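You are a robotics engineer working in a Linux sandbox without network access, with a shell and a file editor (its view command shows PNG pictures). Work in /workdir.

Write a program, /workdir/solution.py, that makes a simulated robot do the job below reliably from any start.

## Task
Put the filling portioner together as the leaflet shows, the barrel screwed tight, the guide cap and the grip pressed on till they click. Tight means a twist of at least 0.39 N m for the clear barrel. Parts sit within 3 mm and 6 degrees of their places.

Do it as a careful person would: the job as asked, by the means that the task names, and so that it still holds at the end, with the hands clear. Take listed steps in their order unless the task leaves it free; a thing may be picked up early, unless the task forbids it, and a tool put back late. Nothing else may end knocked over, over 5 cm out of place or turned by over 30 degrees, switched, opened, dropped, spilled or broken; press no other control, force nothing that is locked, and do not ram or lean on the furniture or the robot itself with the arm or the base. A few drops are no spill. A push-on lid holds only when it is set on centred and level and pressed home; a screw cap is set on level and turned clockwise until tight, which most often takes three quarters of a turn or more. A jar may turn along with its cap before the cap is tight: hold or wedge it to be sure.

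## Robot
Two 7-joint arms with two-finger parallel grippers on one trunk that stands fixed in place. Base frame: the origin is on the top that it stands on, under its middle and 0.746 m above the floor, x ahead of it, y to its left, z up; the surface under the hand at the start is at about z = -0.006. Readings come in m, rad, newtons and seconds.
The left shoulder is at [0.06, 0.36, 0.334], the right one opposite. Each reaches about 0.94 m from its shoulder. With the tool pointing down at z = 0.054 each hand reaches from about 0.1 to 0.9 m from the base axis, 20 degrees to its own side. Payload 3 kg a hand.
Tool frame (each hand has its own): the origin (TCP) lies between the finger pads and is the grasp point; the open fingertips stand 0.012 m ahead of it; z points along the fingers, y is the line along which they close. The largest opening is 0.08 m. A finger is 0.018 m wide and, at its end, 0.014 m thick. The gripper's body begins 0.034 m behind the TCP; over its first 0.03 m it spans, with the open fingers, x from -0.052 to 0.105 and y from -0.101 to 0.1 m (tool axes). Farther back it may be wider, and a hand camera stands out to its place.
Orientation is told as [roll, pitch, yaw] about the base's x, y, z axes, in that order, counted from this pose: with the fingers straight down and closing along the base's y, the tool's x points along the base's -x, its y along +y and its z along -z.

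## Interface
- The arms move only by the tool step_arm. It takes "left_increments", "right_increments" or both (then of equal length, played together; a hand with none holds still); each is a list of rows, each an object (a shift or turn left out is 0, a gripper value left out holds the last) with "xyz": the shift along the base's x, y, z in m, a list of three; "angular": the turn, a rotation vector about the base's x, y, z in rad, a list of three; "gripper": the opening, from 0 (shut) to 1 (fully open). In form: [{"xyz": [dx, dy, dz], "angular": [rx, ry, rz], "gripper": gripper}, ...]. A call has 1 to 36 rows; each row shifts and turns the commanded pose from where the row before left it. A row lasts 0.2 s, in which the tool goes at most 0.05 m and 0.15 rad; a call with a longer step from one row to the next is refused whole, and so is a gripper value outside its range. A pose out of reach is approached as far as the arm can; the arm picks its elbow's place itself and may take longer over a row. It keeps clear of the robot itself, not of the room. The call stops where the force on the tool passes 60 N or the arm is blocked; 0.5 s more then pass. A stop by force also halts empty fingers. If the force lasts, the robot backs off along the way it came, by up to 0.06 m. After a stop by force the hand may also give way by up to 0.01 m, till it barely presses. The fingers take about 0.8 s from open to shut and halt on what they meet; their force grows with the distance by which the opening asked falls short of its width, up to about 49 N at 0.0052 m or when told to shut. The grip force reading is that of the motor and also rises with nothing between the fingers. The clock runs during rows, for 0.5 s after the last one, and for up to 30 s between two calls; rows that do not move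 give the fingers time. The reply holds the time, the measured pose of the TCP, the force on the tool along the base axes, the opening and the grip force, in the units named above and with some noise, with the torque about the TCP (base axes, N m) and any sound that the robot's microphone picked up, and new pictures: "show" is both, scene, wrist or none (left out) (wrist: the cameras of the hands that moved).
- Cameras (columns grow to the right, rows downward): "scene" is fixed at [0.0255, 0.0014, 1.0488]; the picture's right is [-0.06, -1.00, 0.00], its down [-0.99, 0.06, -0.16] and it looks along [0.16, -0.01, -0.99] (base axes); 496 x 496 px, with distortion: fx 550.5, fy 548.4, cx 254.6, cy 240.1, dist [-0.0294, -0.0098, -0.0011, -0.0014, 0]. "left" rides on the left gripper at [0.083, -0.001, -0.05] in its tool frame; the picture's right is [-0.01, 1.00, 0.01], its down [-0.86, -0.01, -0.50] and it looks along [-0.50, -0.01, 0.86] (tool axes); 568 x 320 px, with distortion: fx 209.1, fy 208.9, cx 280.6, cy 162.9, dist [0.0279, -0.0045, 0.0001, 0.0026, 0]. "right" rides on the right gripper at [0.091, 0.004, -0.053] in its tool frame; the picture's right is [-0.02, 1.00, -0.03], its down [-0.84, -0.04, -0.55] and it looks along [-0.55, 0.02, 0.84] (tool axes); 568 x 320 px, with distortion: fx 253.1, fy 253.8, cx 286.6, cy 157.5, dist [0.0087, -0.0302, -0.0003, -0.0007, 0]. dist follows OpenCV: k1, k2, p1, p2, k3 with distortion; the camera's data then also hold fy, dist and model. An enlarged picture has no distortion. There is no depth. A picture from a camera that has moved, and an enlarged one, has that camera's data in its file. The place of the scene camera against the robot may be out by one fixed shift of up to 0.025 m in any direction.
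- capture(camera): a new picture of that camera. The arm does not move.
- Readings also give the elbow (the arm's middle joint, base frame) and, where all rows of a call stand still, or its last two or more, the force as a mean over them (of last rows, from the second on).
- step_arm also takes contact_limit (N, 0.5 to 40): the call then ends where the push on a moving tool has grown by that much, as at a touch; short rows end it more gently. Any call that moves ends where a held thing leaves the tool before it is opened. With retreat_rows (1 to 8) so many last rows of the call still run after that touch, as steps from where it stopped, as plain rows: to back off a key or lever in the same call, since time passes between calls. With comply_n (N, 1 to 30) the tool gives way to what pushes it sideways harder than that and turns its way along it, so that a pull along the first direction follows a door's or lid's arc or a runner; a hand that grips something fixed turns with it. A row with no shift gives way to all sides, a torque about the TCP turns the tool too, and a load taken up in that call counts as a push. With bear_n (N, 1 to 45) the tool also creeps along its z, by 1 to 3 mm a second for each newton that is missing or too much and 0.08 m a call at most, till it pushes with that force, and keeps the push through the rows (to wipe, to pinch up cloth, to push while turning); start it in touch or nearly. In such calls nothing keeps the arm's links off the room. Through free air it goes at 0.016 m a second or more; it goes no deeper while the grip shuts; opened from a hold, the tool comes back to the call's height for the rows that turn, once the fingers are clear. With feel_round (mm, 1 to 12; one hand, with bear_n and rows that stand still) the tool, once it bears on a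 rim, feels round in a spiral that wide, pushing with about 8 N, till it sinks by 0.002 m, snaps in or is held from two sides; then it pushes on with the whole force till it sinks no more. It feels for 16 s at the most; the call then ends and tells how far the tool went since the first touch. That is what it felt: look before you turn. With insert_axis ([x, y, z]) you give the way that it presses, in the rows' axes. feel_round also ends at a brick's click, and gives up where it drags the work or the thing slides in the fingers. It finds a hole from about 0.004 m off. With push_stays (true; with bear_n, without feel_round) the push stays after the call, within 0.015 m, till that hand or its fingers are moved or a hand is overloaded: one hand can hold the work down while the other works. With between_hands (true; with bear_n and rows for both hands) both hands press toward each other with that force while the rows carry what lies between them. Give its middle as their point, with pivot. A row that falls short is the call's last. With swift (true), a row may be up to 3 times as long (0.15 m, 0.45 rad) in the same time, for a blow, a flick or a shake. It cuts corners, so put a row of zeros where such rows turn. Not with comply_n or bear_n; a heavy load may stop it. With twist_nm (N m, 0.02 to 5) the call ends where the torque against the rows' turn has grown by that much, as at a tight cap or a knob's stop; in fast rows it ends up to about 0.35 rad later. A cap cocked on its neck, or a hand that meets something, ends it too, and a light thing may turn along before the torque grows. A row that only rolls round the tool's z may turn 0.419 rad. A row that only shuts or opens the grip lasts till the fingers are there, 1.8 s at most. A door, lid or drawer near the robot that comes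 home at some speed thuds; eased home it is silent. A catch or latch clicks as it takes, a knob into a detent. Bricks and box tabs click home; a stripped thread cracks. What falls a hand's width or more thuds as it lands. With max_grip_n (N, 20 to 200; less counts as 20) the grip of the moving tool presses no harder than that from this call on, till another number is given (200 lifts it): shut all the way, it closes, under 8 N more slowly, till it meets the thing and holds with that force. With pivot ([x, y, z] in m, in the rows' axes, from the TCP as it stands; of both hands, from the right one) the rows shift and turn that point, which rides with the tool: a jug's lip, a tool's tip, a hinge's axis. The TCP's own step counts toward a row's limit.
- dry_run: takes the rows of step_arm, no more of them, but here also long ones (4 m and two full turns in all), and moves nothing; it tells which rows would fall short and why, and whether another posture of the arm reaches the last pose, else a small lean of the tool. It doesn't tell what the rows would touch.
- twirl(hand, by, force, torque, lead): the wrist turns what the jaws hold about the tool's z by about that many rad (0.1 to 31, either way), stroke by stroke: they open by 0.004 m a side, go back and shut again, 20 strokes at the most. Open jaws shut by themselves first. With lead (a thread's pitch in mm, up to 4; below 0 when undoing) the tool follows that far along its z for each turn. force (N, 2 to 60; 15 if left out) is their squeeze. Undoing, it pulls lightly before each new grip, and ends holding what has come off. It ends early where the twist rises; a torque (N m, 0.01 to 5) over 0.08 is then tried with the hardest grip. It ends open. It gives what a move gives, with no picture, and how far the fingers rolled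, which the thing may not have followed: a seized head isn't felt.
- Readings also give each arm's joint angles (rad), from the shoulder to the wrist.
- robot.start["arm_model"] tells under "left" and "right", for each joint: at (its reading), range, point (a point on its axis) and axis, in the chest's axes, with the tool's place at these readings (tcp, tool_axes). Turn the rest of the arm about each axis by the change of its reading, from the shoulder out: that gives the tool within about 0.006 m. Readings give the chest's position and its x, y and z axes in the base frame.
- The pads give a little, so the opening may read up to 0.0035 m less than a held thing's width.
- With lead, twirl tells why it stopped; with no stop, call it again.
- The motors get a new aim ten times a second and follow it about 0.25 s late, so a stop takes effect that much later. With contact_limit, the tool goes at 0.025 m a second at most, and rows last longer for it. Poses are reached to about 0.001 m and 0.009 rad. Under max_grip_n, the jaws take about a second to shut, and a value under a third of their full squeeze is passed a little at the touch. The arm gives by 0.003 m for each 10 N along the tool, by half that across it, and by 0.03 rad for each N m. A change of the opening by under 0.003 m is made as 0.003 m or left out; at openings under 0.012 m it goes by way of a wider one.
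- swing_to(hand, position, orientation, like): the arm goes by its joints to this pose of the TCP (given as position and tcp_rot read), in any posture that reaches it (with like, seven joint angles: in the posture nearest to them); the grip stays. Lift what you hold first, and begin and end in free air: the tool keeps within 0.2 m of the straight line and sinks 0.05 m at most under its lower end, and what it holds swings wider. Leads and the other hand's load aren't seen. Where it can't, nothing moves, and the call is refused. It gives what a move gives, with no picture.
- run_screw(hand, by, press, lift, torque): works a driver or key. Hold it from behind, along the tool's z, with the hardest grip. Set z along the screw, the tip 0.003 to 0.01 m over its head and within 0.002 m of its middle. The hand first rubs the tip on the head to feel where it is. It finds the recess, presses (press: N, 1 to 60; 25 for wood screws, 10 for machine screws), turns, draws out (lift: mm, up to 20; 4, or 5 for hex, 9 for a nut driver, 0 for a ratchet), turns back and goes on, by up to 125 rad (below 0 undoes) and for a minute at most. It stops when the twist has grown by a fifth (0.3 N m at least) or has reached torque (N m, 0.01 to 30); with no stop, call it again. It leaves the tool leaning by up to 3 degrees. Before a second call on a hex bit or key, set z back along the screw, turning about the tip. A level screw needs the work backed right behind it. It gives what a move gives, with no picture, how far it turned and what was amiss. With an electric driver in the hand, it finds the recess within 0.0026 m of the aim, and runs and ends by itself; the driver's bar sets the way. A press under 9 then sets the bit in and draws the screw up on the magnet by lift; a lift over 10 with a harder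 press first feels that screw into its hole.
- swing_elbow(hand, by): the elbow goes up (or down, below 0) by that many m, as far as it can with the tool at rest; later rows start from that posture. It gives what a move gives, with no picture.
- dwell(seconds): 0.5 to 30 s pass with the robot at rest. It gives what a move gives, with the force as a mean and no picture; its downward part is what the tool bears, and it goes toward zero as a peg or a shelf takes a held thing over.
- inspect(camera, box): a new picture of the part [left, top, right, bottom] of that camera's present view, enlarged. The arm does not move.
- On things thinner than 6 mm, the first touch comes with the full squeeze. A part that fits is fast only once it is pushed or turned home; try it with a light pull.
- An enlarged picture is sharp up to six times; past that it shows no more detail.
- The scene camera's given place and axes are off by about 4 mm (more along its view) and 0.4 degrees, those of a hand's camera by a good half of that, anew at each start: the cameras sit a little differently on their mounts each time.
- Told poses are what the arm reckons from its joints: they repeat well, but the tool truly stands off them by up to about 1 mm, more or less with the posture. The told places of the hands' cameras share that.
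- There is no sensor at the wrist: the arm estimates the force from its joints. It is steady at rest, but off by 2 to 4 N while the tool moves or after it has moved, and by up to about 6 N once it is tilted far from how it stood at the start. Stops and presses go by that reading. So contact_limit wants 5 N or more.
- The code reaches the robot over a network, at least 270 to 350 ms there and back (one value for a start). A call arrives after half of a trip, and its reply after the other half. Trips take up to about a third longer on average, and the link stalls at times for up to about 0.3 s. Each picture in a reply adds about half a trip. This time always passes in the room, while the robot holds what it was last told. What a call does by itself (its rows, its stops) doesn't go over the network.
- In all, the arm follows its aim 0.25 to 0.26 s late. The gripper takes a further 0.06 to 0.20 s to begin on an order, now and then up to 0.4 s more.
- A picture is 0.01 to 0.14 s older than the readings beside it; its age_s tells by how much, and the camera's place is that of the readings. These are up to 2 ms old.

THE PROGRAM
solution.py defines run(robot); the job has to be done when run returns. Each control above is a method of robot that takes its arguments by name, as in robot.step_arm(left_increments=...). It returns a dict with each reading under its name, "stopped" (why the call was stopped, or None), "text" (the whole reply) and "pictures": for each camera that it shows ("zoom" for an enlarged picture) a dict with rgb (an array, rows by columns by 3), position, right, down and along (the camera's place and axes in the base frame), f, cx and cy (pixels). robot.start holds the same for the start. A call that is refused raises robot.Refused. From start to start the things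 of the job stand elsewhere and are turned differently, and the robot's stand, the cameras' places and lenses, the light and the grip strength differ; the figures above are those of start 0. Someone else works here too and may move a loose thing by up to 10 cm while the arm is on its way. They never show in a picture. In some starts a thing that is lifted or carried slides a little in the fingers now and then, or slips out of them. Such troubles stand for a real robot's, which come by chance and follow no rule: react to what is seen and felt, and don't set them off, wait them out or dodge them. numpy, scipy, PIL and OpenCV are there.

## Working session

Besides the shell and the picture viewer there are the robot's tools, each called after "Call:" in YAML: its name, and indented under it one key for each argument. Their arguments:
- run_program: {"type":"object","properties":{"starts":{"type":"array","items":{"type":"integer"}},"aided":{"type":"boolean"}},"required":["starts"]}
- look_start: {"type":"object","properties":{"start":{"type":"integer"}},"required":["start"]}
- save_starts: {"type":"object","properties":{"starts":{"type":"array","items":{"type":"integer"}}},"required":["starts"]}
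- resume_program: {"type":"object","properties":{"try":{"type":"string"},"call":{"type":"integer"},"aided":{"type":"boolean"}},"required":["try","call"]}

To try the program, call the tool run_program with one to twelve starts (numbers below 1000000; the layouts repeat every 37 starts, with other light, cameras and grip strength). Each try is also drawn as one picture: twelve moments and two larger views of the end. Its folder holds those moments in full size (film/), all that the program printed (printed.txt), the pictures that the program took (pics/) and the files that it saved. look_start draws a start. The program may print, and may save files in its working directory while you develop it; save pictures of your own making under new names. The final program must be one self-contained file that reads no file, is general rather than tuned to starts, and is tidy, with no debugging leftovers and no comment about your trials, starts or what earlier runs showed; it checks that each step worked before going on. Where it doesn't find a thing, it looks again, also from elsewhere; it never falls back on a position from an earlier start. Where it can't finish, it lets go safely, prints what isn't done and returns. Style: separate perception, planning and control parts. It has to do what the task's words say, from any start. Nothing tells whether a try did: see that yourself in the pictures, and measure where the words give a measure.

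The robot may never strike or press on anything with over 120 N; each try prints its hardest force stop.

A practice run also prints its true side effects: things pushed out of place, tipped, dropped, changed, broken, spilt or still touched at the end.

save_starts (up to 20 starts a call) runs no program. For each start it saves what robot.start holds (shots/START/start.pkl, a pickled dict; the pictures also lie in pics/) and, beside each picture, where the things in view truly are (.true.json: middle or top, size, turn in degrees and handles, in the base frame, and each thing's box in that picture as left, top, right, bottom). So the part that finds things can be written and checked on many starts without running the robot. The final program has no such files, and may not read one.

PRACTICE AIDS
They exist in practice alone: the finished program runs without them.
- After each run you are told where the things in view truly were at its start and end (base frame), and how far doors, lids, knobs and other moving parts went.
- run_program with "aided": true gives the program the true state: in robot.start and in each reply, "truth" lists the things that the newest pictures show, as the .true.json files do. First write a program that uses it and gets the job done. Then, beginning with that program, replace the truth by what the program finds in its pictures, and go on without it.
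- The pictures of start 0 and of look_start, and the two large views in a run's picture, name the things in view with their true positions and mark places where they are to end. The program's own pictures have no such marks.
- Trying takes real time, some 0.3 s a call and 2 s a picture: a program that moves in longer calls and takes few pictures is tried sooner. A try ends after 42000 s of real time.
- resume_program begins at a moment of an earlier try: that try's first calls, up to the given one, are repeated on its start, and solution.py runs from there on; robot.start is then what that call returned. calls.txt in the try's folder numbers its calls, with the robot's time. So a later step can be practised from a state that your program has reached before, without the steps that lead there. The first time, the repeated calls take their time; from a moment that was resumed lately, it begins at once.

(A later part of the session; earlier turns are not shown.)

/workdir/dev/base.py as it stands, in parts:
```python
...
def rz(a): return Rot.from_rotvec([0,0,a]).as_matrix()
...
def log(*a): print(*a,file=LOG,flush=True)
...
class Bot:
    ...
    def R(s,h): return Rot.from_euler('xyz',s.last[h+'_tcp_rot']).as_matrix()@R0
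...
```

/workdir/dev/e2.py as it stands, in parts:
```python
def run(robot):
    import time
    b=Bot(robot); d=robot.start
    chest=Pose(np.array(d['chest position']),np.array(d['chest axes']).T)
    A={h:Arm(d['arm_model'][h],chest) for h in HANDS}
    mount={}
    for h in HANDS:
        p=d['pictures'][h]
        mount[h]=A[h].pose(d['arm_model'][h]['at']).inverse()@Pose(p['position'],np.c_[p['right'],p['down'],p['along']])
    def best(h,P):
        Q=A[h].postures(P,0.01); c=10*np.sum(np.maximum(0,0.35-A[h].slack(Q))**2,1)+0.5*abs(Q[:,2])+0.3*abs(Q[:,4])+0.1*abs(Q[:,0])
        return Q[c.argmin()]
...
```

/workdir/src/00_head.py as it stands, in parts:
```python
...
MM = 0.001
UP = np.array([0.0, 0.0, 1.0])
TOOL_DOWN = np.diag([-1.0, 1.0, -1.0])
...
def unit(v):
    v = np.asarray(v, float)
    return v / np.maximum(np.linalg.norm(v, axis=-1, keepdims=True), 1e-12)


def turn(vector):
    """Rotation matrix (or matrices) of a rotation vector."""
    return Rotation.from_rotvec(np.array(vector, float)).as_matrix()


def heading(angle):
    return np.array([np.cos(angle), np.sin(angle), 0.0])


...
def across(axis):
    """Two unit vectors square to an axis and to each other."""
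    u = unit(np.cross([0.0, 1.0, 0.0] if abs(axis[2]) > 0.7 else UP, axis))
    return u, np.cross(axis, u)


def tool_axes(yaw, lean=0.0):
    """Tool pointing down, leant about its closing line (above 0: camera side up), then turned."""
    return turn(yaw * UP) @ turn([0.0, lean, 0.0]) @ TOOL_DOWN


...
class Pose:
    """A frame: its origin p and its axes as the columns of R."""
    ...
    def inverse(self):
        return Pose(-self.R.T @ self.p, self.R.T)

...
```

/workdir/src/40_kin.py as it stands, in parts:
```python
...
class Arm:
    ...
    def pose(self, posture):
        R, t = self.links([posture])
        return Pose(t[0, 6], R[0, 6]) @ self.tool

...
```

View /workdir/tmp/a.png

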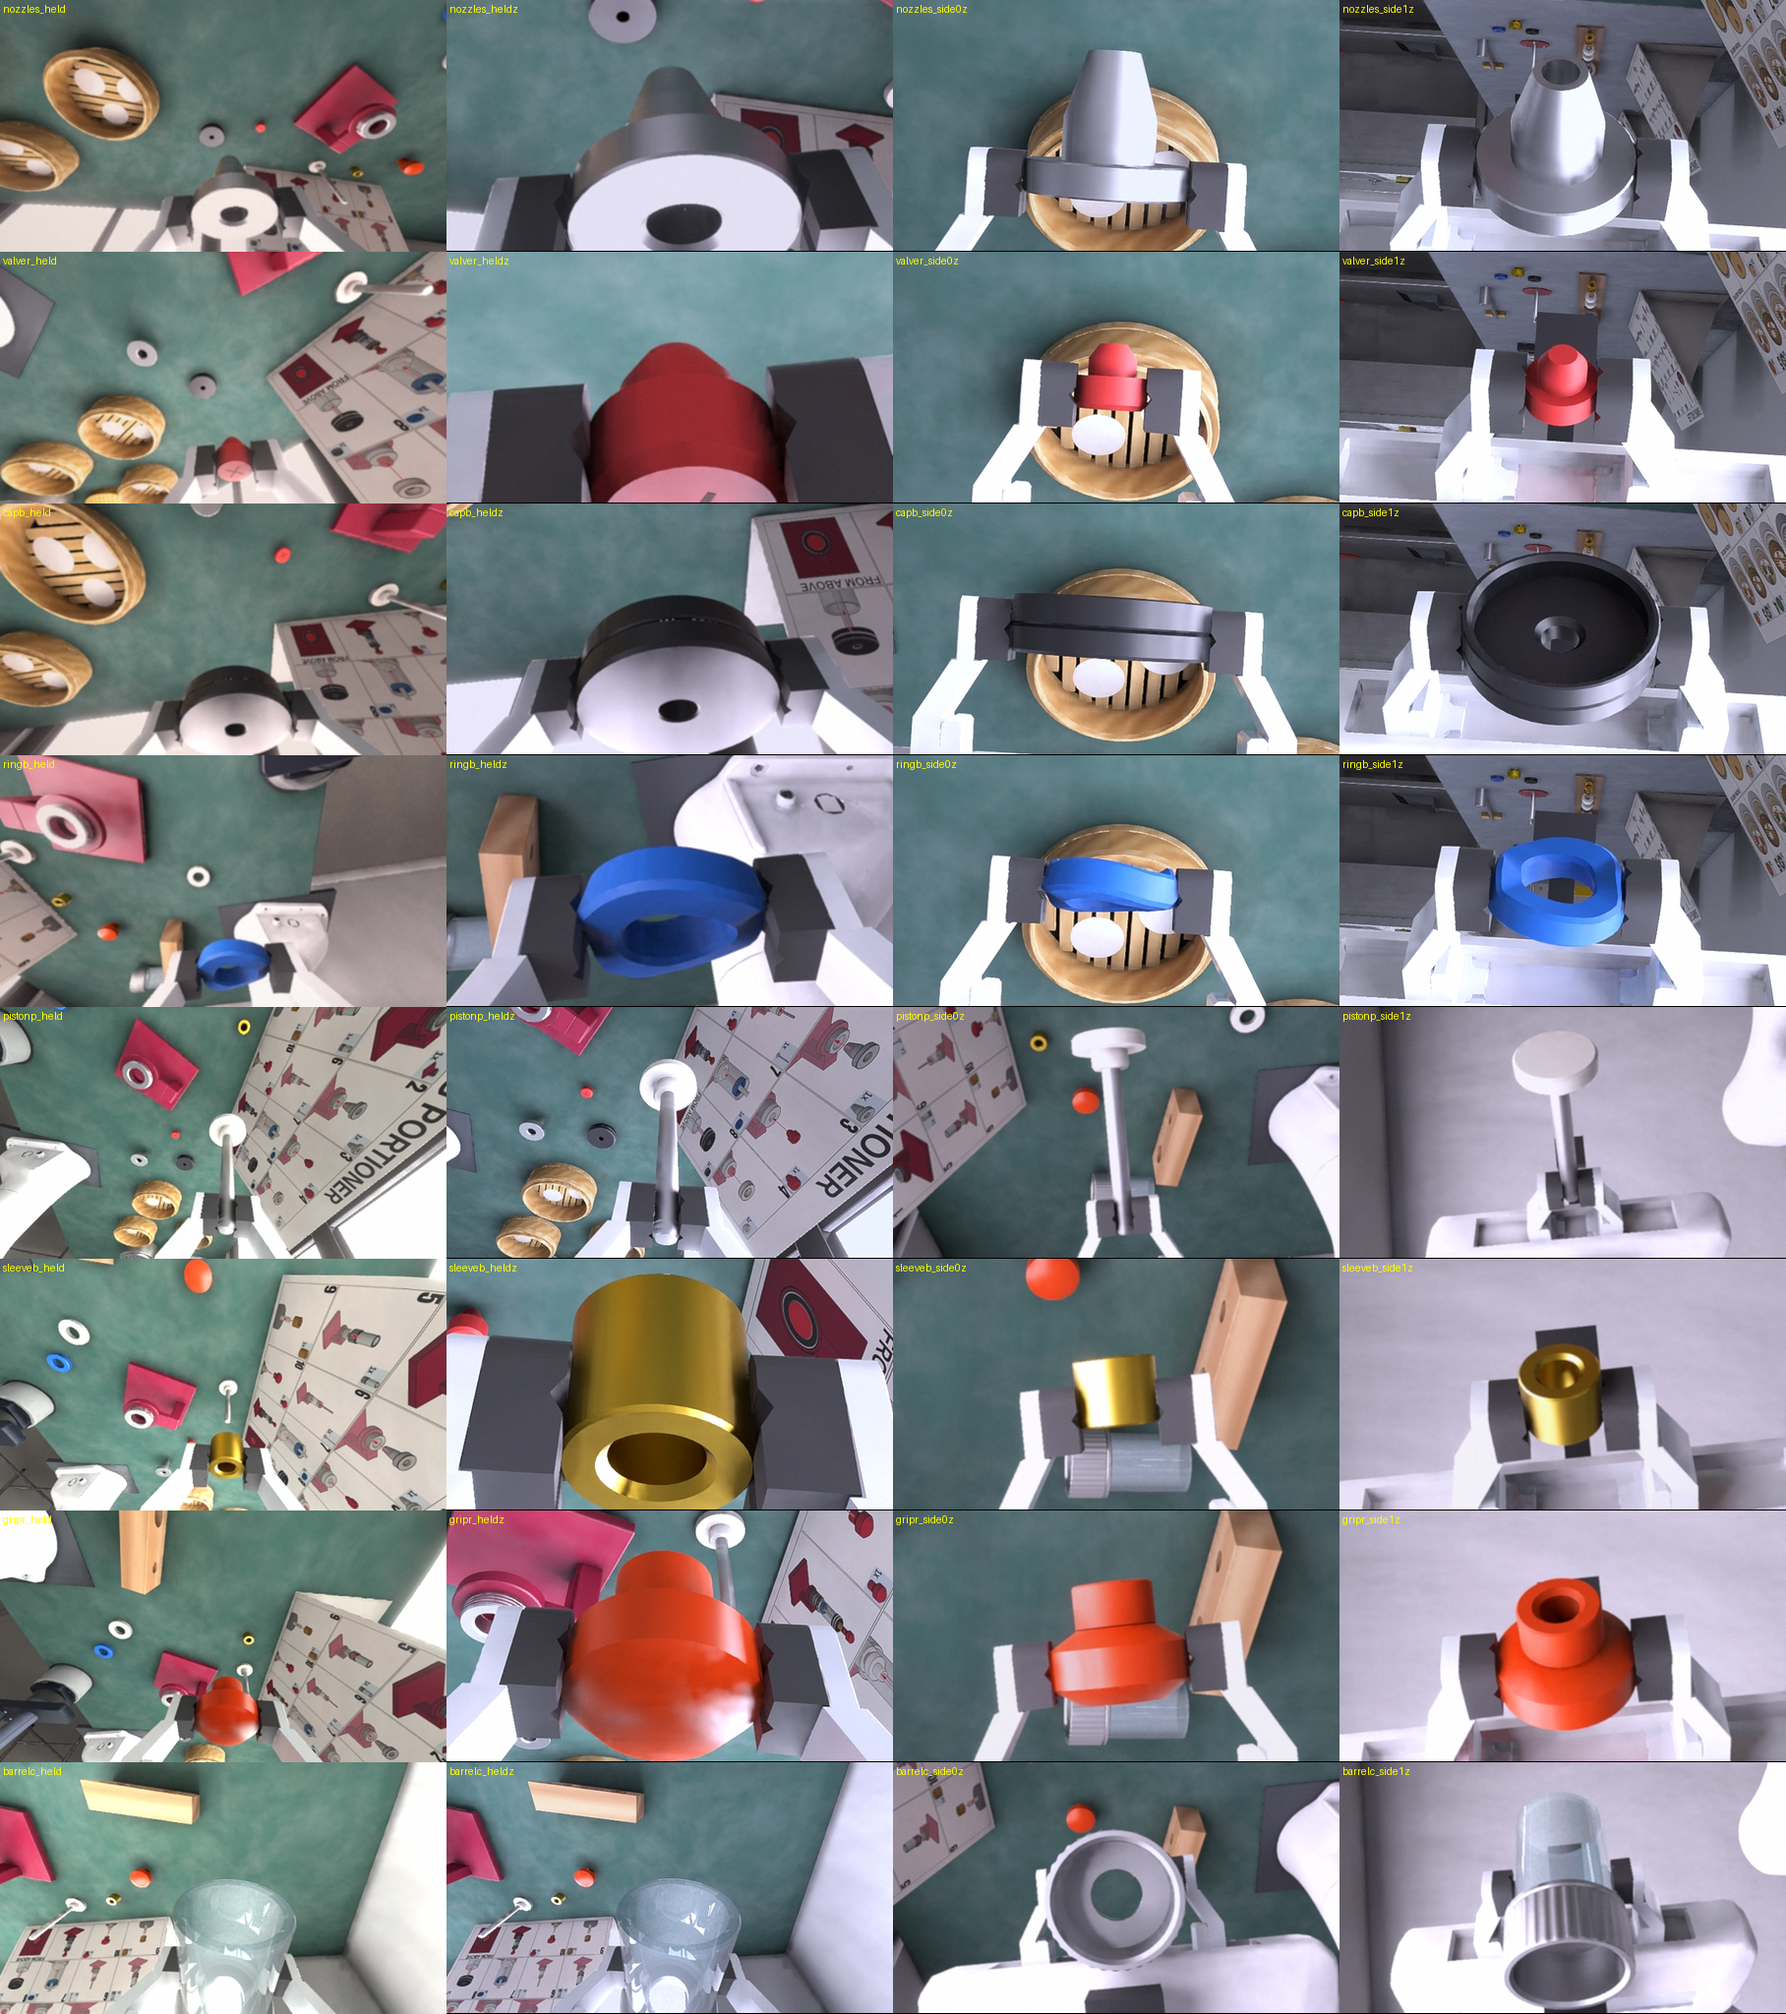

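```bash
cd /workdir
python3 - <<'E'
import json,numpy as np,collections
T=collections.defaultdict(dict)
for s in range(37):
    for c in ['scene','left','right']:
        for t in json.load(open(f'/workdir/shots/{s}/pics/000_{c}.true.json'))['things']: T[t['name']][s]=t['size']
L=T['portioner leaflet']
k=np.mean([T['portioner stand'][s][1]/0.14/L[s][0] for s in L])
sc={s:L[s][0]*k for s in L}; print({s:round(v,4) for s,v in sc.items()}[14],min(sc.values()),max(sc.values()))
json.dump(sc,open('/workdir/data/scales.json','w'))
for n in T: print(n,np.round(1000*np.mean([np.array(T[n][s])/sc[s] for s in T[n] if s in sc],0),2))
E
cat > src/20_see.py <<'E'

# ======================================================================================
# Perception: pictures, and fitting the part models to their edges
# ======================================================================================

@dataclass(frozen=True)
class View:
    """A picture without distortion. The camera's axes are right, down, along."""
    rgb: np.ndarray
    f: float
    centre: np.ndarray
    camera: Pose
    tool: Pose = None
    gap: float = 0.0

    @staticmethod
    def of(picture):
        rgb, f, cx, cy = picture["rgb"], picture["f"], picture["cx"], picture["cy"]
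        if "dist" in picture:
            lens = np.array([[f, 0, cx], [0, picture["fy"], cy], [0, 0, 1]])
            plain = np.array([[f, 0, cx], [0, f, cy], [0, 0, 1]])
            maps = cv2.initUndistortRectifyMap(lens, np.array(picture["dist"], float), None, plain,
                                               rgb.shape[1::-1], cv2.CV_32FC1)
            rgb = cv2.remap(np.ascontiguousarray(rgb), *maps, cv2.INTER_LINEAR, borderMode=cv2.BORDER_REPLICATE)
        axes = Rotation.from_matrix(np.c_[picture["right"], picture["down"], picture["along"]])
        return View(rgb, f, np.array([cx, cy]), Pose(np.array(picture["position"], float), axes.as_matrix()))

    def project(self, points):
        local = (points - self.camera.p) @ self.camera.R
        return self.centre + self.f * local[..., :2] / np.maximum(local[..., 2:], 1e-4)

    def shows(self, pixels, border=0):
        return np.all((pixels >= border) & (pixels <= np.array(self.rgb.shape[1::-1]) - 1 - border), -1)

    def on_level(self, pixels, height):
        """Where the rays of these pixels meet a level plane."""
        flat = (np.asarray(pixels, float) - self.centre) / self.f
        rays = np.concatenate([flat, np.ones_like(flat[..., :1])], -1) @ self.camera.R.T
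        return self.camera.p + rays * (height - self.camera.p[2]) / np.minimum(rays[..., 2:], -1e-3)

    def behind_fingers(self, points):
        hidden = np.zeros(len(points), bool)
        if self.tool is None:
            return hidden
        to_tool = self.tool.inverse()
        start = to_tool.outward(points)
        way = to_tool.outward(self.camera.p) - start + 1e-9
        for corners in finger_boxes(self.gap):
            t = (corners[:, None] - start) / way
            enter, leave = t.min(0).max(1), t.max(0).min(1)
            hidden |= (enter < leave) & (leave > 0)
        return hidden


def visible_edges(view, bodies, screens=()):
    """For each body: the edge points in sight (own frame), their normals in the picture, their weights."""
    found = []
    for body in bodies:
        points, tangents, weights = body.shape.edges(body.inward(view.camera.p))
        world = body.outward(points)
        keep = view.shows(view.project(world), 3) & ~view.behind_fingers(world)
        for screen in (*bodies, *screens):
            keep[keep] = ~screen.shape.hides(screen.inward(world[keep]), screen.inward(view.camera.p))
        points, tangents = points[keep], tangents[keep]
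        way = unit(view.project(body.outward(points + 1e-4 * tangents)) - view.project(world[keep]))
        found.append((points, way[:, ::-1] * [1, -1], weights[keep]))
    return found


@dataclass(frozen=True)
class Fit:
    """Fitted values, their standard errors, and the share of the outline found in the worst picture."""
    values: np.ndarray
    errors: np.ndarray
    support: float


class EdgeFitter:
    """Adjusts some values till the edges of the modelled bodies lie on the edges in the pictures.

    scenes(values) gives, for each picture, (view, bodies to fit, bodies that only hide them).
    spread is how far each value is expected to lie from its first guess.
    """

    CONTRAST = 3.0
    DIRECTIONS = 8

    def __init__(self, scenes, guess, spread):
        self.scenes, self.spread = scenes, np.array(spread, float)
        self.guess = self.values = np.array(guess, float)
        self.slopes = []
        for view, _, _ in scenes(self.guess):
            smooth = cv2.GaussianBlur(view.rgb.astype(np.float32), (0, 0), 0.9)
            self.slopes.append([cv2.Sobel(smooth, -1, dx, 1 - dx, scale=1 / 8) for dx in (1, 0)])

    def _strength(self, power):
        return power / (power + self.CONTRAST ** 2)

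    def _linearise(self):
        """Per picture: pixels of the edge points, their change with the values, normals, weights, pixels per metre."""
        def pixels(scene, edges):
            return np.concatenate([scene[0].project(b.outward(e[0])) for b, e in zip(scene[1], edges)])

        steps = 1e-3 * self.spread
        moved = [self.scenes(self.values + step) for step in np.diag(steps)]
        for k, scene in enumerate(self.scenes(self.values)):
            edges = visible_edges(*scene)
            at = pixels(scene, edges)
            change = np.stack([pixels(m[k], edges) - at for m in moved], -1) / steps
            normals, weights = (np.concatenate([e[i] for e in edges]) for i in (1, 2))
            yield at, change, normals, weights, scene[0].f / np.linalg.norm(scene[1][-1].middle - scene[0].camera.p)

    def search(self, reach, counts):
        """Tries a grid over the first few values and keeps the point where most edges are met."""
        axes = [np.linspace(-r, r, n) for r, n in zip(reach, counts)]
        grid = np.array(list(itertools.product(*axes)))
        score, total = np.zeros(len(grid)), 1e-6
        for (gx, gy), (at, change, normals, weights, density) in zip(self.slopes, self._linearise()):
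            size = 2 * int(0.6 * density * (axes[0][1] - axes[0][0])) + 3
            maps = []
            for angle in np.arange(self.DIRECTIONS) * np.pi / self.DIRECTIONS:
                c, s = np.cos(angle), np.sin(angle)
                power = np.sum((gx * c + gy * s) ** 2 - 4 * (gy * c - gx * s) ** 2, -1)
                strength = self._strength(np.maximum(power, 0) / 3).astype(np.float32)
                maps.append(np.pad(cv2.blur(cv2.dilate(strength, np.ones((size, size))), (size, size)), 1))
            maps = np.array(maps)
            which = np.round(np.arctan2(normals[:, 1], normals[:, 0]) / np.pi * self.DIRECTIONS).astype(int)
            for i in np.flatnonzero(weights == 1):
                u, v = np.round(at[i, :, None] + change[i, :, :len(reach)] @ grid.T + 1).astype(int)
                score += maps[which[i] % self.DIRECTIONS, v.clip(0, maps.shape[1] - 1), u.clip(0, maps.shape[2] - 1)]
                total += 1
        best = grid[np.argmax(score / total - 0.03 * np.sum((grid / reach) ** 2, 1))]
        self.values = self.values + np.pad(best, (0, len(self.values) - len(best)))
        return self

    def _match(self, slopes, at, normals, width):
        """How far along its normal each point has an edge, and how sure that is."""
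        offsets = np.arange(-int(3 * width) - 2, int(3 * width) + 3)
        where = (at[:, None] + offsets[:, None] * normals[:, None]).astype(np.float32)
        gx, gy = (cv2.remap(g, where, None, cv2.INTER_LINEAR) for g in slopes)
        slope = np.linalg.norm(gx * normals[:, None, :1] + gy * normals[:, None, 1:], axis=-1)
        before, here, after = slope[:, :-2], slope[:, 1:-1], slope[:, 2:]
        peak = (here >= before) & (here > after)
        offset = offsets[1:-1] + peak * (after - before) / np.maximum(2 * (2 * here - before - after), 1e-6)
        pull = peak * self._strength(here ** 2) ** 2 * np.exp(-0.5 * (offset / width) ** 2)
        total = pull.sum(1) + 1e-9
        return (pull * offset).sum(1) / total, total / (total + 0.15)

    def refine(self, widths=(1.0, 0.7, 0.5, 0.35, 0.25, 0.15, 0.1)):
        """Pulls the points to the edges near them, within a band (mm) that narrows step by step."""
        for width in widths:
            normal = np.diag(self.spread ** -2.0)
            pull = normal @ (self.guess - self.values)
            supports = []
            for slopes, (at, change, normals, weights, density) in zip(self.slopes, self._linearise()):
                if np.sum(weights == 1) < 12:
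                    supports.append(0.0)
                    continue
                band = max(width * MM * density, 0.8)
                offset, sure = self._match(slopes, at, normals, band)
                J = np.einsum("nk,nkp->np", normals, change)
                weighted = J.T * weights * sure / (2.0 * band) ** 2
                normal, pull = normal + weighted @ J, pull + weighted @ offset
                supports.append(np.mean(sure[weights == 1] > 0.5))
            self.values = self.values + np.linalg.solve(normal, pull)
        return Fit(self.values, np.sqrt(np.diag(np.linalg.inv(normal))), min(supports))

E
cat > src/10_parts.py <<'E'

# ======================================================================================
# Part models
# ======================================================================================

class Shape:
    """A solid of revolution. The outline is (radius, height) in mm, anticlockwise round its section."""

    def __init__(self, name, outline):
        self.name = name
        self.starts = np.array(outline, float) * MM
        self.runs = np.roll(self.starts, -1, 0) - self.starts
        self.normals = unit(self.runs[:, ::-1] * [1, -1])
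        self.radius, self.height = self.starts.max(0)

    def edges(self, eye):
        """Points on the rims and on the contour as seen from the eye, their tangents and weights."""
        distance, bearing = np.hypot(*eye[:2]), np.arctan2(eye[1], eye[0])
        points, tangents, weights = [], [], []
        for i, ((r, z), run, normal) in enumerate(zip(self.starts, self.runs, self.normals)):
            if r > 0:
                a = np.linspace(0, 2 * np.pi, int(30 + 2500 * r), endpoint=False)
                sight = np.c_[distance * np.cos(a - bearing) - r, np.full(len(a), eye[2] - z)]
                facing = (sight @ self.normals[[i - 1, i]].T > 0).sum(1)
                convex = run @ self.normals[i - 1] < 0
                a, facing = a[facing >= 2 - convex], facing[facing >= 2 - convex]
                points.append(np.c_[r * np.cos(a), r * np.sin(a), np.full(len(a), z)])
                tangents.append(np.c_[-np.sin(a), np.cos(a), np.zeros(len(a))])
                weights.append(np.where(facing == 1, 1.0, 0.4))
            reach = normal[0] * r - normal[1] * (eye[2] - z)
            count = int(np.linalg.norm(run) / (1.5 * MM))
            if count and r + run[0] / 2 > 0 and abs(reach) < abs(normal[0]) * distance:
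                radii, heights = ([r, z] + np.outer((np.arange(count) + 0.5) / count, run)).T
                for a in bearing + np.array([1, -1]) * np.arccos(reach / (normal[0] * distance)):
                    points.append(np.c_[radii * np.cos(a), radii * np.sin(a), heights])
                    tangents.append(np.tile(unit(run[0] * heading(a) + run[1] * UP), (count, 1)))
                    weights.append(np.ones(count))
        return np.concatenate(points), np.concatenate(tangents), np.concatenate(weights)

    def hides(self, points, eye):
        """Whether the solid stands between each point and the eye."""
        way = unit(eye - points)[:, None]
        start = points[:, None]
        outward, upward = self.normals.T
        level = np.sum(self.normals * self.starts, 1) - upward * start[..., 2]
        climb = upward * way[..., 2]
        a = outward ** 2 * np.sum(way[..., :2] ** 2, -1) - climb ** 2
        b = outward ** 2 * np.sum(way[..., :2] * start[..., :2], -1) + level * climb
        c = outward ** 2 * np.sum(start[..., :2] ** 2, -1) - level ** 2
        square = np.where(abs(outward) < 1e-6, 0.0, b * b - a * c)
        hidden = np.zeros(len(points), bool)
        for sign in (1, -1):
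            t = (sign * np.sqrt(np.maximum(square, 0)) - b) / (a + 1e-12)
            hit = start + t[..., None] * way
            offset = np.stack([np.hypot(hit[..., 0], hit[..., 1]), hit[..., 2]], -1) - self.starts
            share = np.sum(offset * self.runs, -1) / np.sum(self.runs ** 2, 1)
            on_face = (abs(np.sum(offset * self.normals, -1)) < 1e-6) & (share > 0) & (share < 1)
            hidden |= np.any((square >= 0) & (t > 0.2 * MM) & on_face, 1)
        return hidden


@dataclass(frozen=True)
class Body:
    """A shape at its true size in some frame. The pose's origin is the middle of its underside."""
    shape: Shape
    pose: Pose
    scale: float

    def outward(self, points):
        return self.pose.outward(np.asarray(points) * self.scale)

    def inward(self, points):
        return (points - self.pose.p) @ self.pose.R / self.scale

    def on_axis(self, height):
        return self.outward(height * UP)

    @property
    def axis(self):
        return self.pose.R[:, 2]

    @property
    def middle(self):
        return self.on_axis(self.shape.height / 2)


def finger_boxes(gap):
    """Opposite corners of the boxes that hold the two fingers, in the tool frame."""
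    boxes = np.array([[[-9, 0, -9], [9, 15, 12]], [[-10.5, 8, -22], [10.5, 22, -9]], [[-10.5, 12, -40], [10.5, 28, -22]]])
    return [(box * MM + [0, gap / 2, 0]) * [1, side, 1] for box in boxes for side in (1, -1)]

E
cat > dev/lib.py <<'E'
import glob,pickle,json,time,sys
for _f in sorted(glob.glob('/workdir/src/*.py')): exec(compile(open(_f).read(),_f,'exec'))
from PIL import Image
np.set_printoptions(precision=3,suppress=True,linewidth=200)
def loadview(f):
    p=pickle.load(open(f,'rb')); v=View.of(p)
    if 'tcp' in p: v=replace(v,tool=Pose(p['tcp'],p['R']),gap=p['gap'])
    return v,p
def overlay(view,bodies,screens=(),k=2,crop=True,size=None):
    im=cv2.resize(np.ascontiguousarray(view.rgb),None,fx=k,fy=k,interpolation=cv2.INTER_CUBIC); al=[]
    for b,(pts,n,w) in zip(bodies,visible_edges(view,bodies,screens)):
        uv=(view.project(b.outward(pts))+0.5)*k-0.5; al.append(uv)
        for (u,v),ww in zip(uv,w): cv2.circle(im,(int(round(u)),int(round(v))),1,(255,255,0) if ww==1 else (0,255,255),-1)
    al=np.concatenate(al)
    if crop and len(al):
        c=(al.min(0)+al.max(0))/2; r=(al.max(0)-al.min(0)).max()/2+10
        im=cv2.getRectSubPix(im,(int(2*r),int(2*r)),tuple(float(round(x)) for x in c))
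    if size: im=cv2.resize(im,(size,size),interpolation=cv2.INTER_AREA)
    return im
def sheet(ims,cols,out='/workdir/tmp/a.png'):
    h=max(i.shape[0] for i in ims);w=max(i.shape[1] for i in ims);rows=-(-len(ims)//cols)
    G=np.zeros((rows*h,cols*w,3),np.uint8)
    for k,i in enumerate(ims): G[k//cols*h:k//cols*h+i.shape[0],k%cols*w:k%cols*w+i.shape[1]]=i
    Image.fromarray(G).save(out)
E
cat > dev/prof.py <<'E'
exec(open('/workdir/dev/lib.py').read())
M={
'nozzles':('steel nozzle',39,.040,dict(a=5,b=7,c=13,d=19,e=30,g=8.8,h=7.2,i=1.5,k=.5),'[(a,0),(b,0),(c,d),(c,e),(23-k,e),(23,e+k),(23,39-k),(23-k,39),(g,39),(h,39-i),(h,20)]'),
'valver':('red valve',18,.018,dict(a=3.5,b=6.5,c=5,d=8,e=16,f=9),'[(0,0),(a,0),(b,c),(b,d),(10.5,d),(10.5,e),(f,18),(0,18)]'),
'capb':('black guide cap',16,.014,dict(a=26.7,b=25.4,c=2,d=7,e=7.5,f=2,g=5.5,k=.6,m=.4,n=8.5,o=9.7),'[(a,0),(28.5,0),(28.5,n),(28,(n+o)/2),(28.5,o),(28.5,16-k),(28.5-k,16),(g+m,16),(g,16-m),(g,d+f),(e,d),(b,d),(b,c)]'),
'sleeveb':('brass portion sleeve',18,.018,dict(a=6.8,b=5.5,c=1.3,k=.5),'[(a,0),(11-k,0),(11,k),(11,18-k),(11-k,18),(a,18),(b,18-c),(b,c)]'),
'gripr':('red piston grip',32,.025,dict(a=7,b=11,c=13,d=17,e=27,f=11,g=31,h=5.3,i=2),'[(a,0),(b,0),(b,c),(19,d),(19,e),(f,g),(0,32),(0,12),(h,12),(h,i)]'),
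'pistonp':('piston',107,.1,dict(a=18.5,b=1.3,c=9,d=9.5,e=16,f=5,g=4,h=1.5,R=19.8),'[(0,0),(a,0),(R,b),(R,c),(d,c),(d,e),(f,e),(f,107-h),(g,107),(0,107)]'),
'ringw':('white seal ring',9.6,0,dict(a=11.3,k=.6,m=.6),'[(a+m,0),(22.2-k,0),(22.2,k),(22.2,9.6-k),(22.2-k,9.6),(a+m,9.6),(a,9.6-m),(a,m)]'),
'ringb':('blue piston ring',9,0,dict(a=10.5,k=1,m=1,R=20,H=9),'[(a+m,0),(R-k,0),(R,k),(R,H-k),(R-k,H),(a+m,H),(a,H-m),(a,m)]'),
}
S=json.load(open('/workdir/data/scales.json'))['14']
ims=[]
for tag in sys.argv[1:]:
    name,H,zg,par,expr=M[tag]; keys=list(par)
    mk=lambda x:Shape(name,eval(expr,dict(zip(keys,x))))
    sh=mk(list(par.values())); items=[]
    for suf in ['az','bz','prez','heldz','side0z','side1z']:
        f=f'/workdir/data/close14/{tag}_{suf}.pkl'
        if not glob.glob(f) or (tag=='ringb' and suf!='prez'): continue
        v,p=loadview(f); c=np.array(p['truth'][name]['centre']); R=np.eye(3)
        if 'side' in suf:
            sg=-1 if p['cam']=='left' else 1; R=tool_axes(-1.57*sg,-0.9)@TOOL_DOWN
        ray=unit(c-v.camera.p);B=np.c_[(*across(ray),ray)]
        def body(x,s,c=c,R=R,B=B): Rr=turn(R@[x[3],x[4],0])@R; return Body(s,Pose(c+B@x[:3]-Rr[:,2]*H*MM/2*S,Rr),S)
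        F=EdgeFitter(lambda x:[(v,[body(x,sh)],())],np.zeros(5),[.01,.01,.004,.01,.01]).search([.008,.008,.006],[21,21,5]).refine()
        items.append((v,body,F.values,suf))
    n=len(keys)
    def scenes(x):
        s=mk(x[:n]); return [(v,[b(x[n+5*i:n+5*i+5],s)],()) for i,(v,b,_,_) in enumerate(items)]
    E=EdgeFitter(scenes,np.r_[list(par.values()),np.concatenate([i[2] for i in items])],[1.0]*n+[.003,.003,.003,.005,.005]*len(items))
    F=E.refine((.7,.7,.5,.5,.4,.3,.3,.2,.2,.15,.1,.1,.1))
    print(tag,' '.join(f'{k}={v:.2f}({e:.2f})' for k,v,e in zip(keys,F.values,F.errors)),round(F.support,2))
    o=[overlay(*s,size=330) for s,i in zip(scenes(F.values),items) if i[3]!='heldz']; ims+=o+[o[0]*0]*(5-len(o))
sheet(ims,5)
E
time python3 dev/prof.py nozzles valver capb sleeveb gripr pistonp
```

```text
0.9348 0.9348469201463006 1.0830835161797294
portioner stand [129.98 140.    84.02]
steel nozzle [45.6  45.6  39.03]
red valve [20.87 20.87 17.9 ]
white seal ring [44.38 44.38  9.47]
piston [ 39.61  39.61 107.14]
blue piston ring [39.93 39.93  9.09]
brass portion sleeve [21.97 21.97 17.97]
clear barrel [58.99 58.99 99.97]
black guide cap [56.91 56.91 16.  ]
red piston grip [38.12 38.12 32.12]
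portioner leaflet [418.25 191.86 264.26]
drying block [139.45  63.75  33.88]
small bamboo basket [154.51 154.51  50.61]
woven basket lid [156.84 156.84  57.51]
nozzles a=5.00(1.00) b=7.00(1.00) c=13.00(1.00) d=19.00(1.00) e=30.00(1.00) g=8.80(1.00) h=7.20(1.00) i=1.50(1.00) k=0.50(1.00) 0.71
valver a=3.50(1.00) b=6.50(1.00) c=5.00(1.00) d=8.00(1.00) e=16.00(1.00) f=9.00(1.00) 0.52
capb a=26.70(1.00) b=25.40(1.00) c=2.00(1.00) d=7.00(1.00) e=7.50(1.00) f=2.00(1.00) g=5.50(1.00) k=0.60(1.00) m=0.40(1.00) n=8.50(1.00) o=9.70(1.00) 0.33
sleeveb a=6.80(1.00) b=5.50(1.00) c=1.30(1.00) k=0.50(1.00) 0.37
gripr a=7.00(1.00) b=11.00(1.00) c=13.00(1.00) d=17.00(1.00) e=27.00(1.00) f=11.00(1.00) g=31.00(1.00) h=5.30(1.00) i=2.00(1.00) 0.64
pistonp a=18.50(1.00) b=1.30(1.00) c=9.00(1.00) d=9.50(1.00) e=16.00(1.00) f=5.00(1.00) g=4.00(1.00) h=1.50(1.00) R=19.80(1.00) 0.51
real	0m6.215s
user	0m6.200s
sys	0m0.232s
```

View /workdir/tmp/a.png

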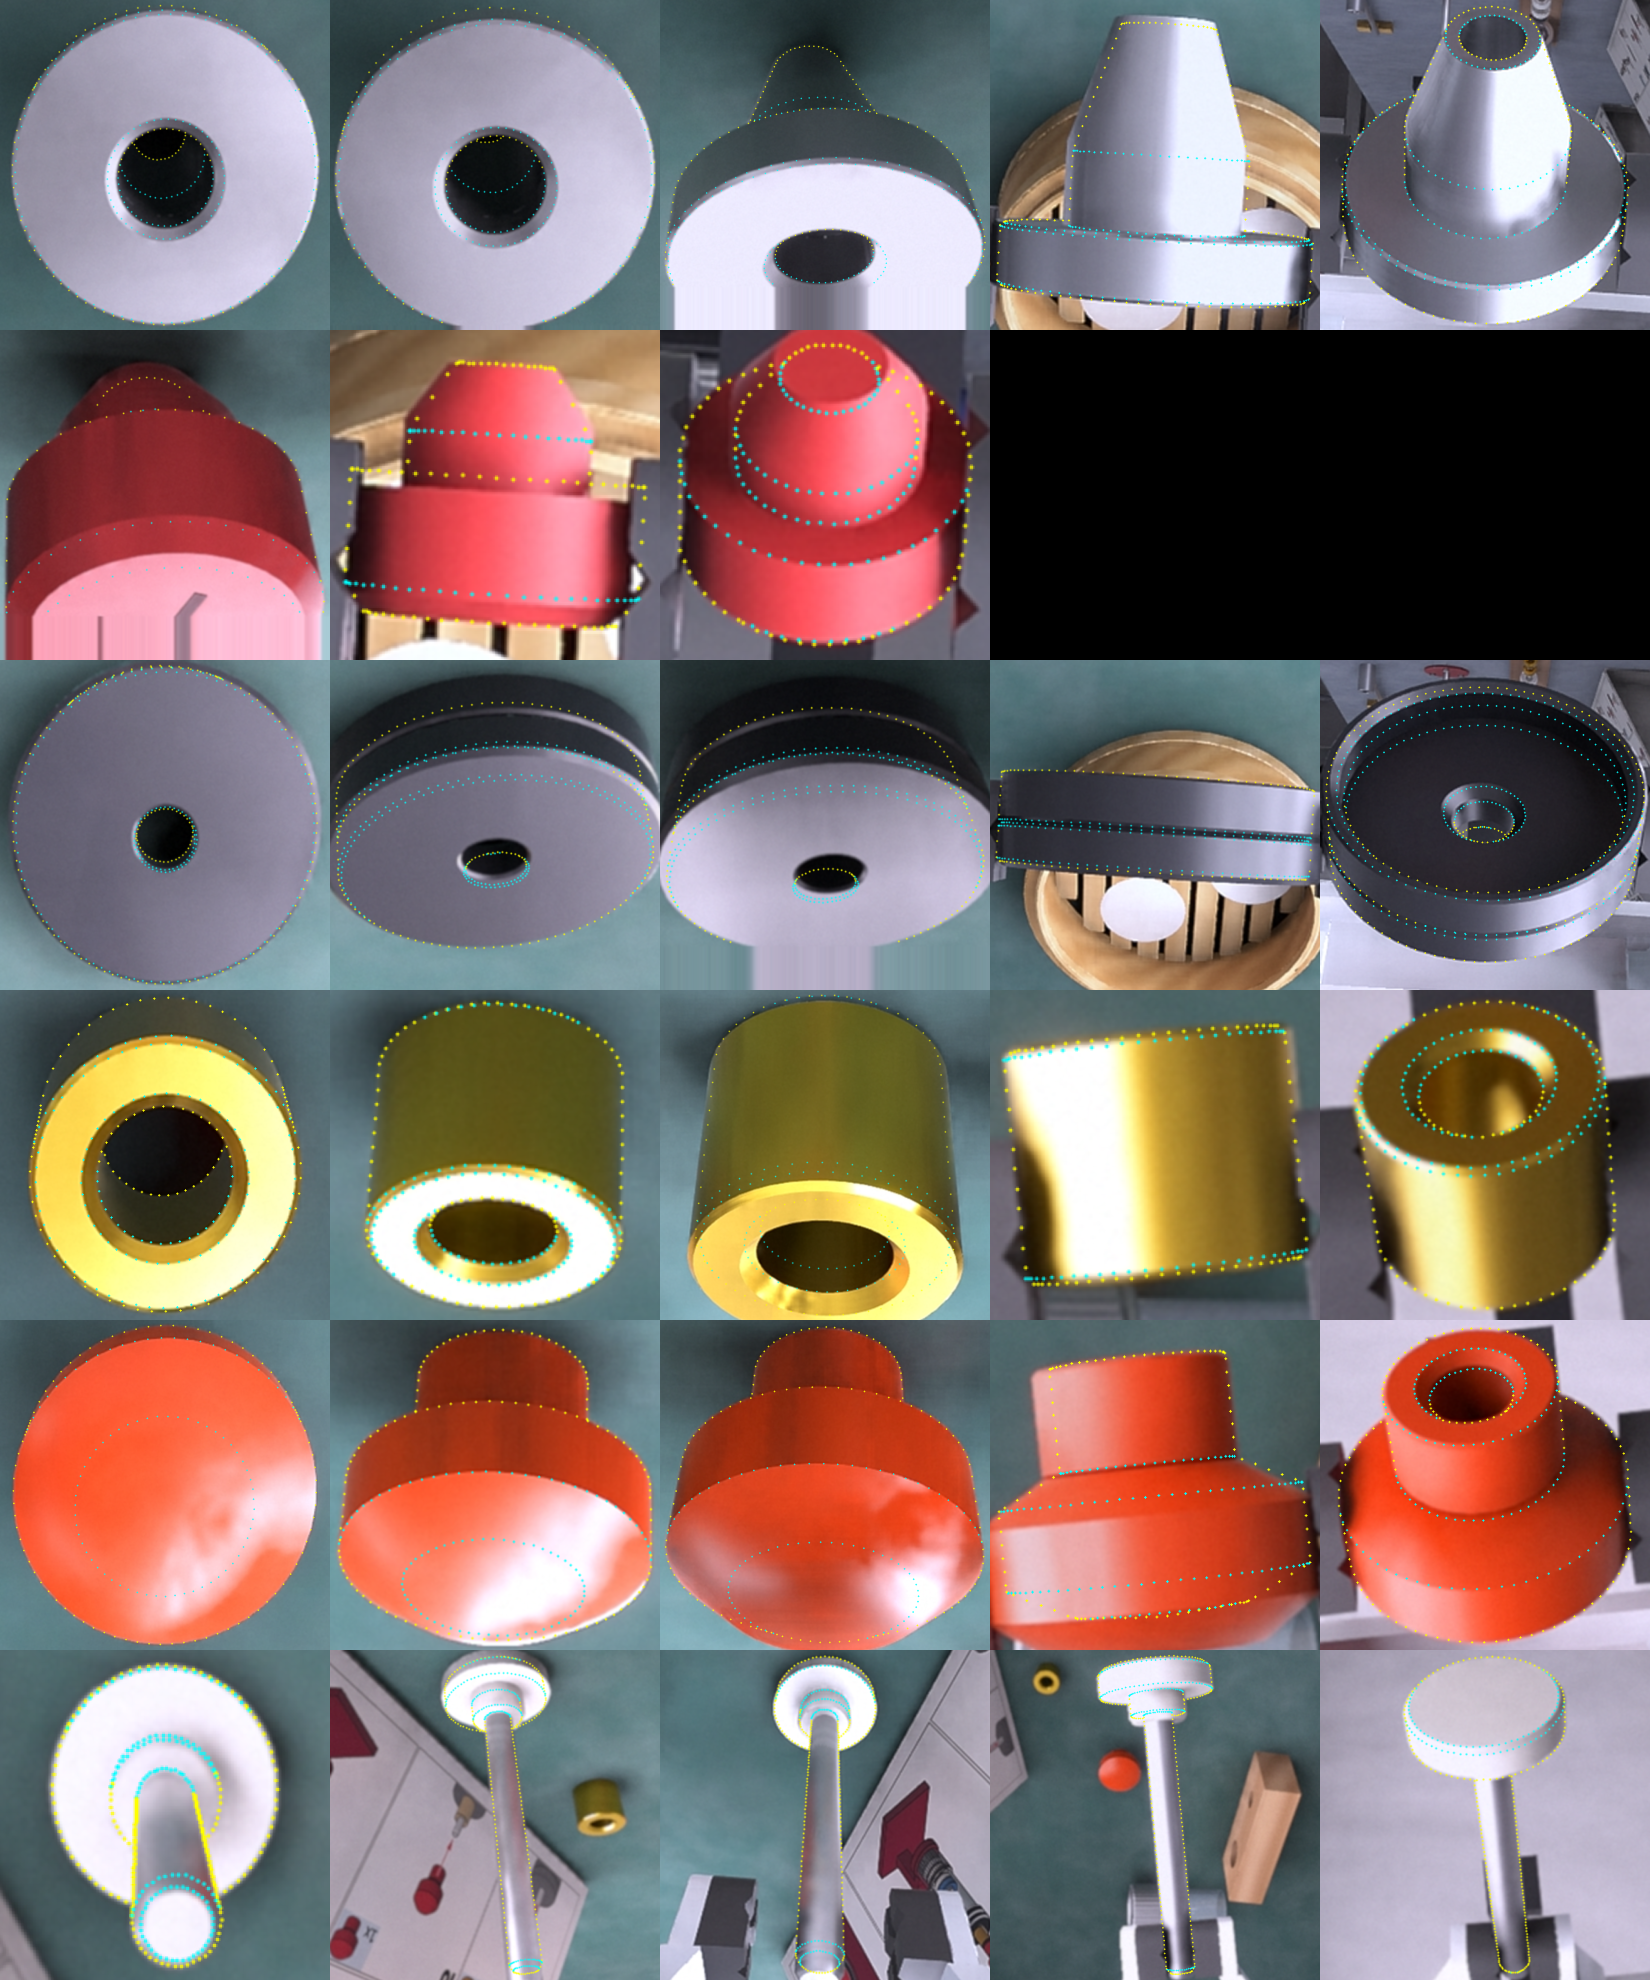

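```bash
cd /workdir && python3 - <<'E'
import json,numpy as np,collections
T=collections.defaultdict(dict)
for s in range(37):
    for c in ['scene','left','right']:
        for t in json.load(open(f'/workdir/shots/{s}/pics/000_{c}.true.json'))['things']: T[t['name']][s]=t['size']
nom={'portioner stand':[130,140,84],'steel nozzle':[45.6,45.6,39],'piston':[39.6,39.6,107],'clear barrel':[59,59,100],'black guide cap':[57,57,16],'red piston grip':[38,38,32],'brass portion sleeve':[22,22,18],'white seal ring':[44.4,44.4,9.5]}
sc={}
for s in range(37):
    lo=max((1000*a-.5)/b for n in nom if s in T[n] for a,b in zip(T[n][s],nom[n])); hi=min((1000*a+.5)/b for n in nom if s in T[n] for a,b in zip(T[n][s],nom[n]))
    sc[s]=(lo+hi)/2; print(f'{s}:{sc[s]:.4f}±{(hi-lo)/2:.4f}',end=' ')
json.dump(sc,open('/workdir/data/scales.json','w'))
s=open('/workdir/dev/prof.py').read()
s=s.replace("S=json.load","""class Warp(Body):
    def outward(self,P):
        P=np.array(P,float)
        if P.ndim==2 and len(P) and REF:
            ref=REF[0](); rz=np.c_[np.hypot(P[:,0],P[:,1]),P[:,2]]; off=rz[:,None]-ref.starts
            sh=((off*ref.runs).sum(-1)/(ref.runs**2).sum(1)).clip(0,1); j=np.linalg.norm(off-sh[...,None]*ref.runs,axis=-1).argmin(1)
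            new=self.shape.starts[j]+sh[np.arange(len(P)),j][:,None]*self.shape.runs[j]
            P=np.c_[P[:,:2]*(new[:,0]/rz[:,0])[:,None],new[:,1]]
        return Body.outward(self,P)
REF=[]
S=json.load""").replace("return Body(s,Pose","return Warp(s,Pose").replace("    F=E.refine((.7","    REF.append(lambda:mk(E.values[:n]))\n    F=E.refine((.7").replace("    o=[overlay","    REF.clear()\n    o=[overlay").replace("23-k","22.8-k").replace("(23,","(22.8,").replace("9.6","9.5").replace("size=330","size=260")
open('/workdir/dev/prof.py','w').write(s)
s=open('/workdir/src/20_see.py').read()
s=s.replace("""            for i in np.flatnonzero(weights == 1):
                u, v = np.round(at[i, :, None] + change[i, :, :len(reach)] @ grid.T + 1).astype(int)
                score += maps[which[i] % self.DIRECTIONS, v.clip(0, maps.shape[1] - 1), u.clip(0, maps.shape[2] - 1)]
                total += 1
""","""            for i, weight in enumerate(weights):
                u, v = np.round(at[i, :, None] + change[i, :, :len(reach)] @ grid.T + 1).astype(int)
                met = maps[which[i] % self.DIRECTIONS]
                score += weight * met[v.clip(0, met.shape[0] - 1), u.clip(0, met.shape[1] - 1)]
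                total += weight
""").replace("            maps = np.array(maps)\n","").replace("view.rgb.astype(np.float32), (0, 0)","150 * np.log(view.rgb.astype(np.float32) + 60), (0, 0)")
open('/workdir/src/20_see.py','w').write(s)
E
echo; time python3 dev/prof.py nozzles valver capb sleeveb gripr pistonp ringw ringb
```

```text
0:0.9478±0.0008 1:0.9633±0.0017 2:1.0611±0.0003 3:1.0690±0.0008 4:0.9864±0.0004 5:1.0212±0.0015 6:0.9633±0.0017 7:1.0716±0.0015 8:1.0690±0.0008 9:0.9372±0.0013 10:0.9855±0.0005 11:0.9415±0.0008 12:0.9770±0.0003 13:1.0122±0.0006 14:1.0011±0.0011 15:1.0029±0.0007 16:0.9663±0.0010 17:1.0324±0.0003 18:0.9864±0.0004 19:0.9712±0.0010 20:1.0600±0.0007 21:0.9726±0.0004 22:1.0145±0.0005 23:1.0543±0.0007 24:0.9663±0.0010 25:1.0525±0.0011 26:1.0646±0.0004 27:0.9726±0.0004 28:0.9332±0.0010 29:1.0600±0.0007 30:1.0457±0.0007 31:0.9815±0.0007 32:1.0195±0.0003 33:0.9878±0.0006 34:1.0756±0.0006 35:1.0212±0.0015 36:0.9437±0.0013 
nozzles a=5.05(0.07) b=7.31(0.06) c=12.95(0.06) d=18.19(0.20) e=29.96(0.05) g=8.96(0.04) h=7.33(0.03) i=1.40(0.07) k=0.02(0.03) 0.85
valver a=4.12(0.07) b=6.93(0.08) c=5.64(0.13) d=8.99(0.06) e=16.58(0.08) f=8.90(0.09) 0.72
capb a=26.93(0.09) b=25.47(0.07) c=1.49(0.11) d=7.73(0.12) e=7.60(0.11) f=2.01(0.17) g=5.64(0.04) k=0.93(0.04) m=0.07(0.06) n=8.78(0.06) o=8.74(0.05) 0.88
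sleeveb a=6.75(0.03) b=5.53(0.03) c=1.23(0.05) k=0.47(0.03) 0.84
gripr a=6.92(0.10) b=10.97(0.04) c=11.96(0.11) d=16.86(0.07) e=26.93(0.09) f=11.80(0.09) g=31.99(0.10) h=5.31(0.09) i=1.42(0.14) 0.92
pistonp a=18.62(0.16) b=1.61(0.21) c=8.20(0.14) d=9.85(0.09) e=17.80(0.15) f=5.01(0.03) g=3.96(0.10) h=2.09(0.20) R=20.01(0.07) 0.85
ringw a=11.10(0.05) k=0.21(0.07) m=0.34(0.09) 0.87
ringb a=10.41(0.25) k=1.26(0.07) m=1.26(0.07) R=20.06(0.48) H=9.13(0.23) 0.91
real	0m10.970s
user	0m11.376s
sys	0m0.212s
```

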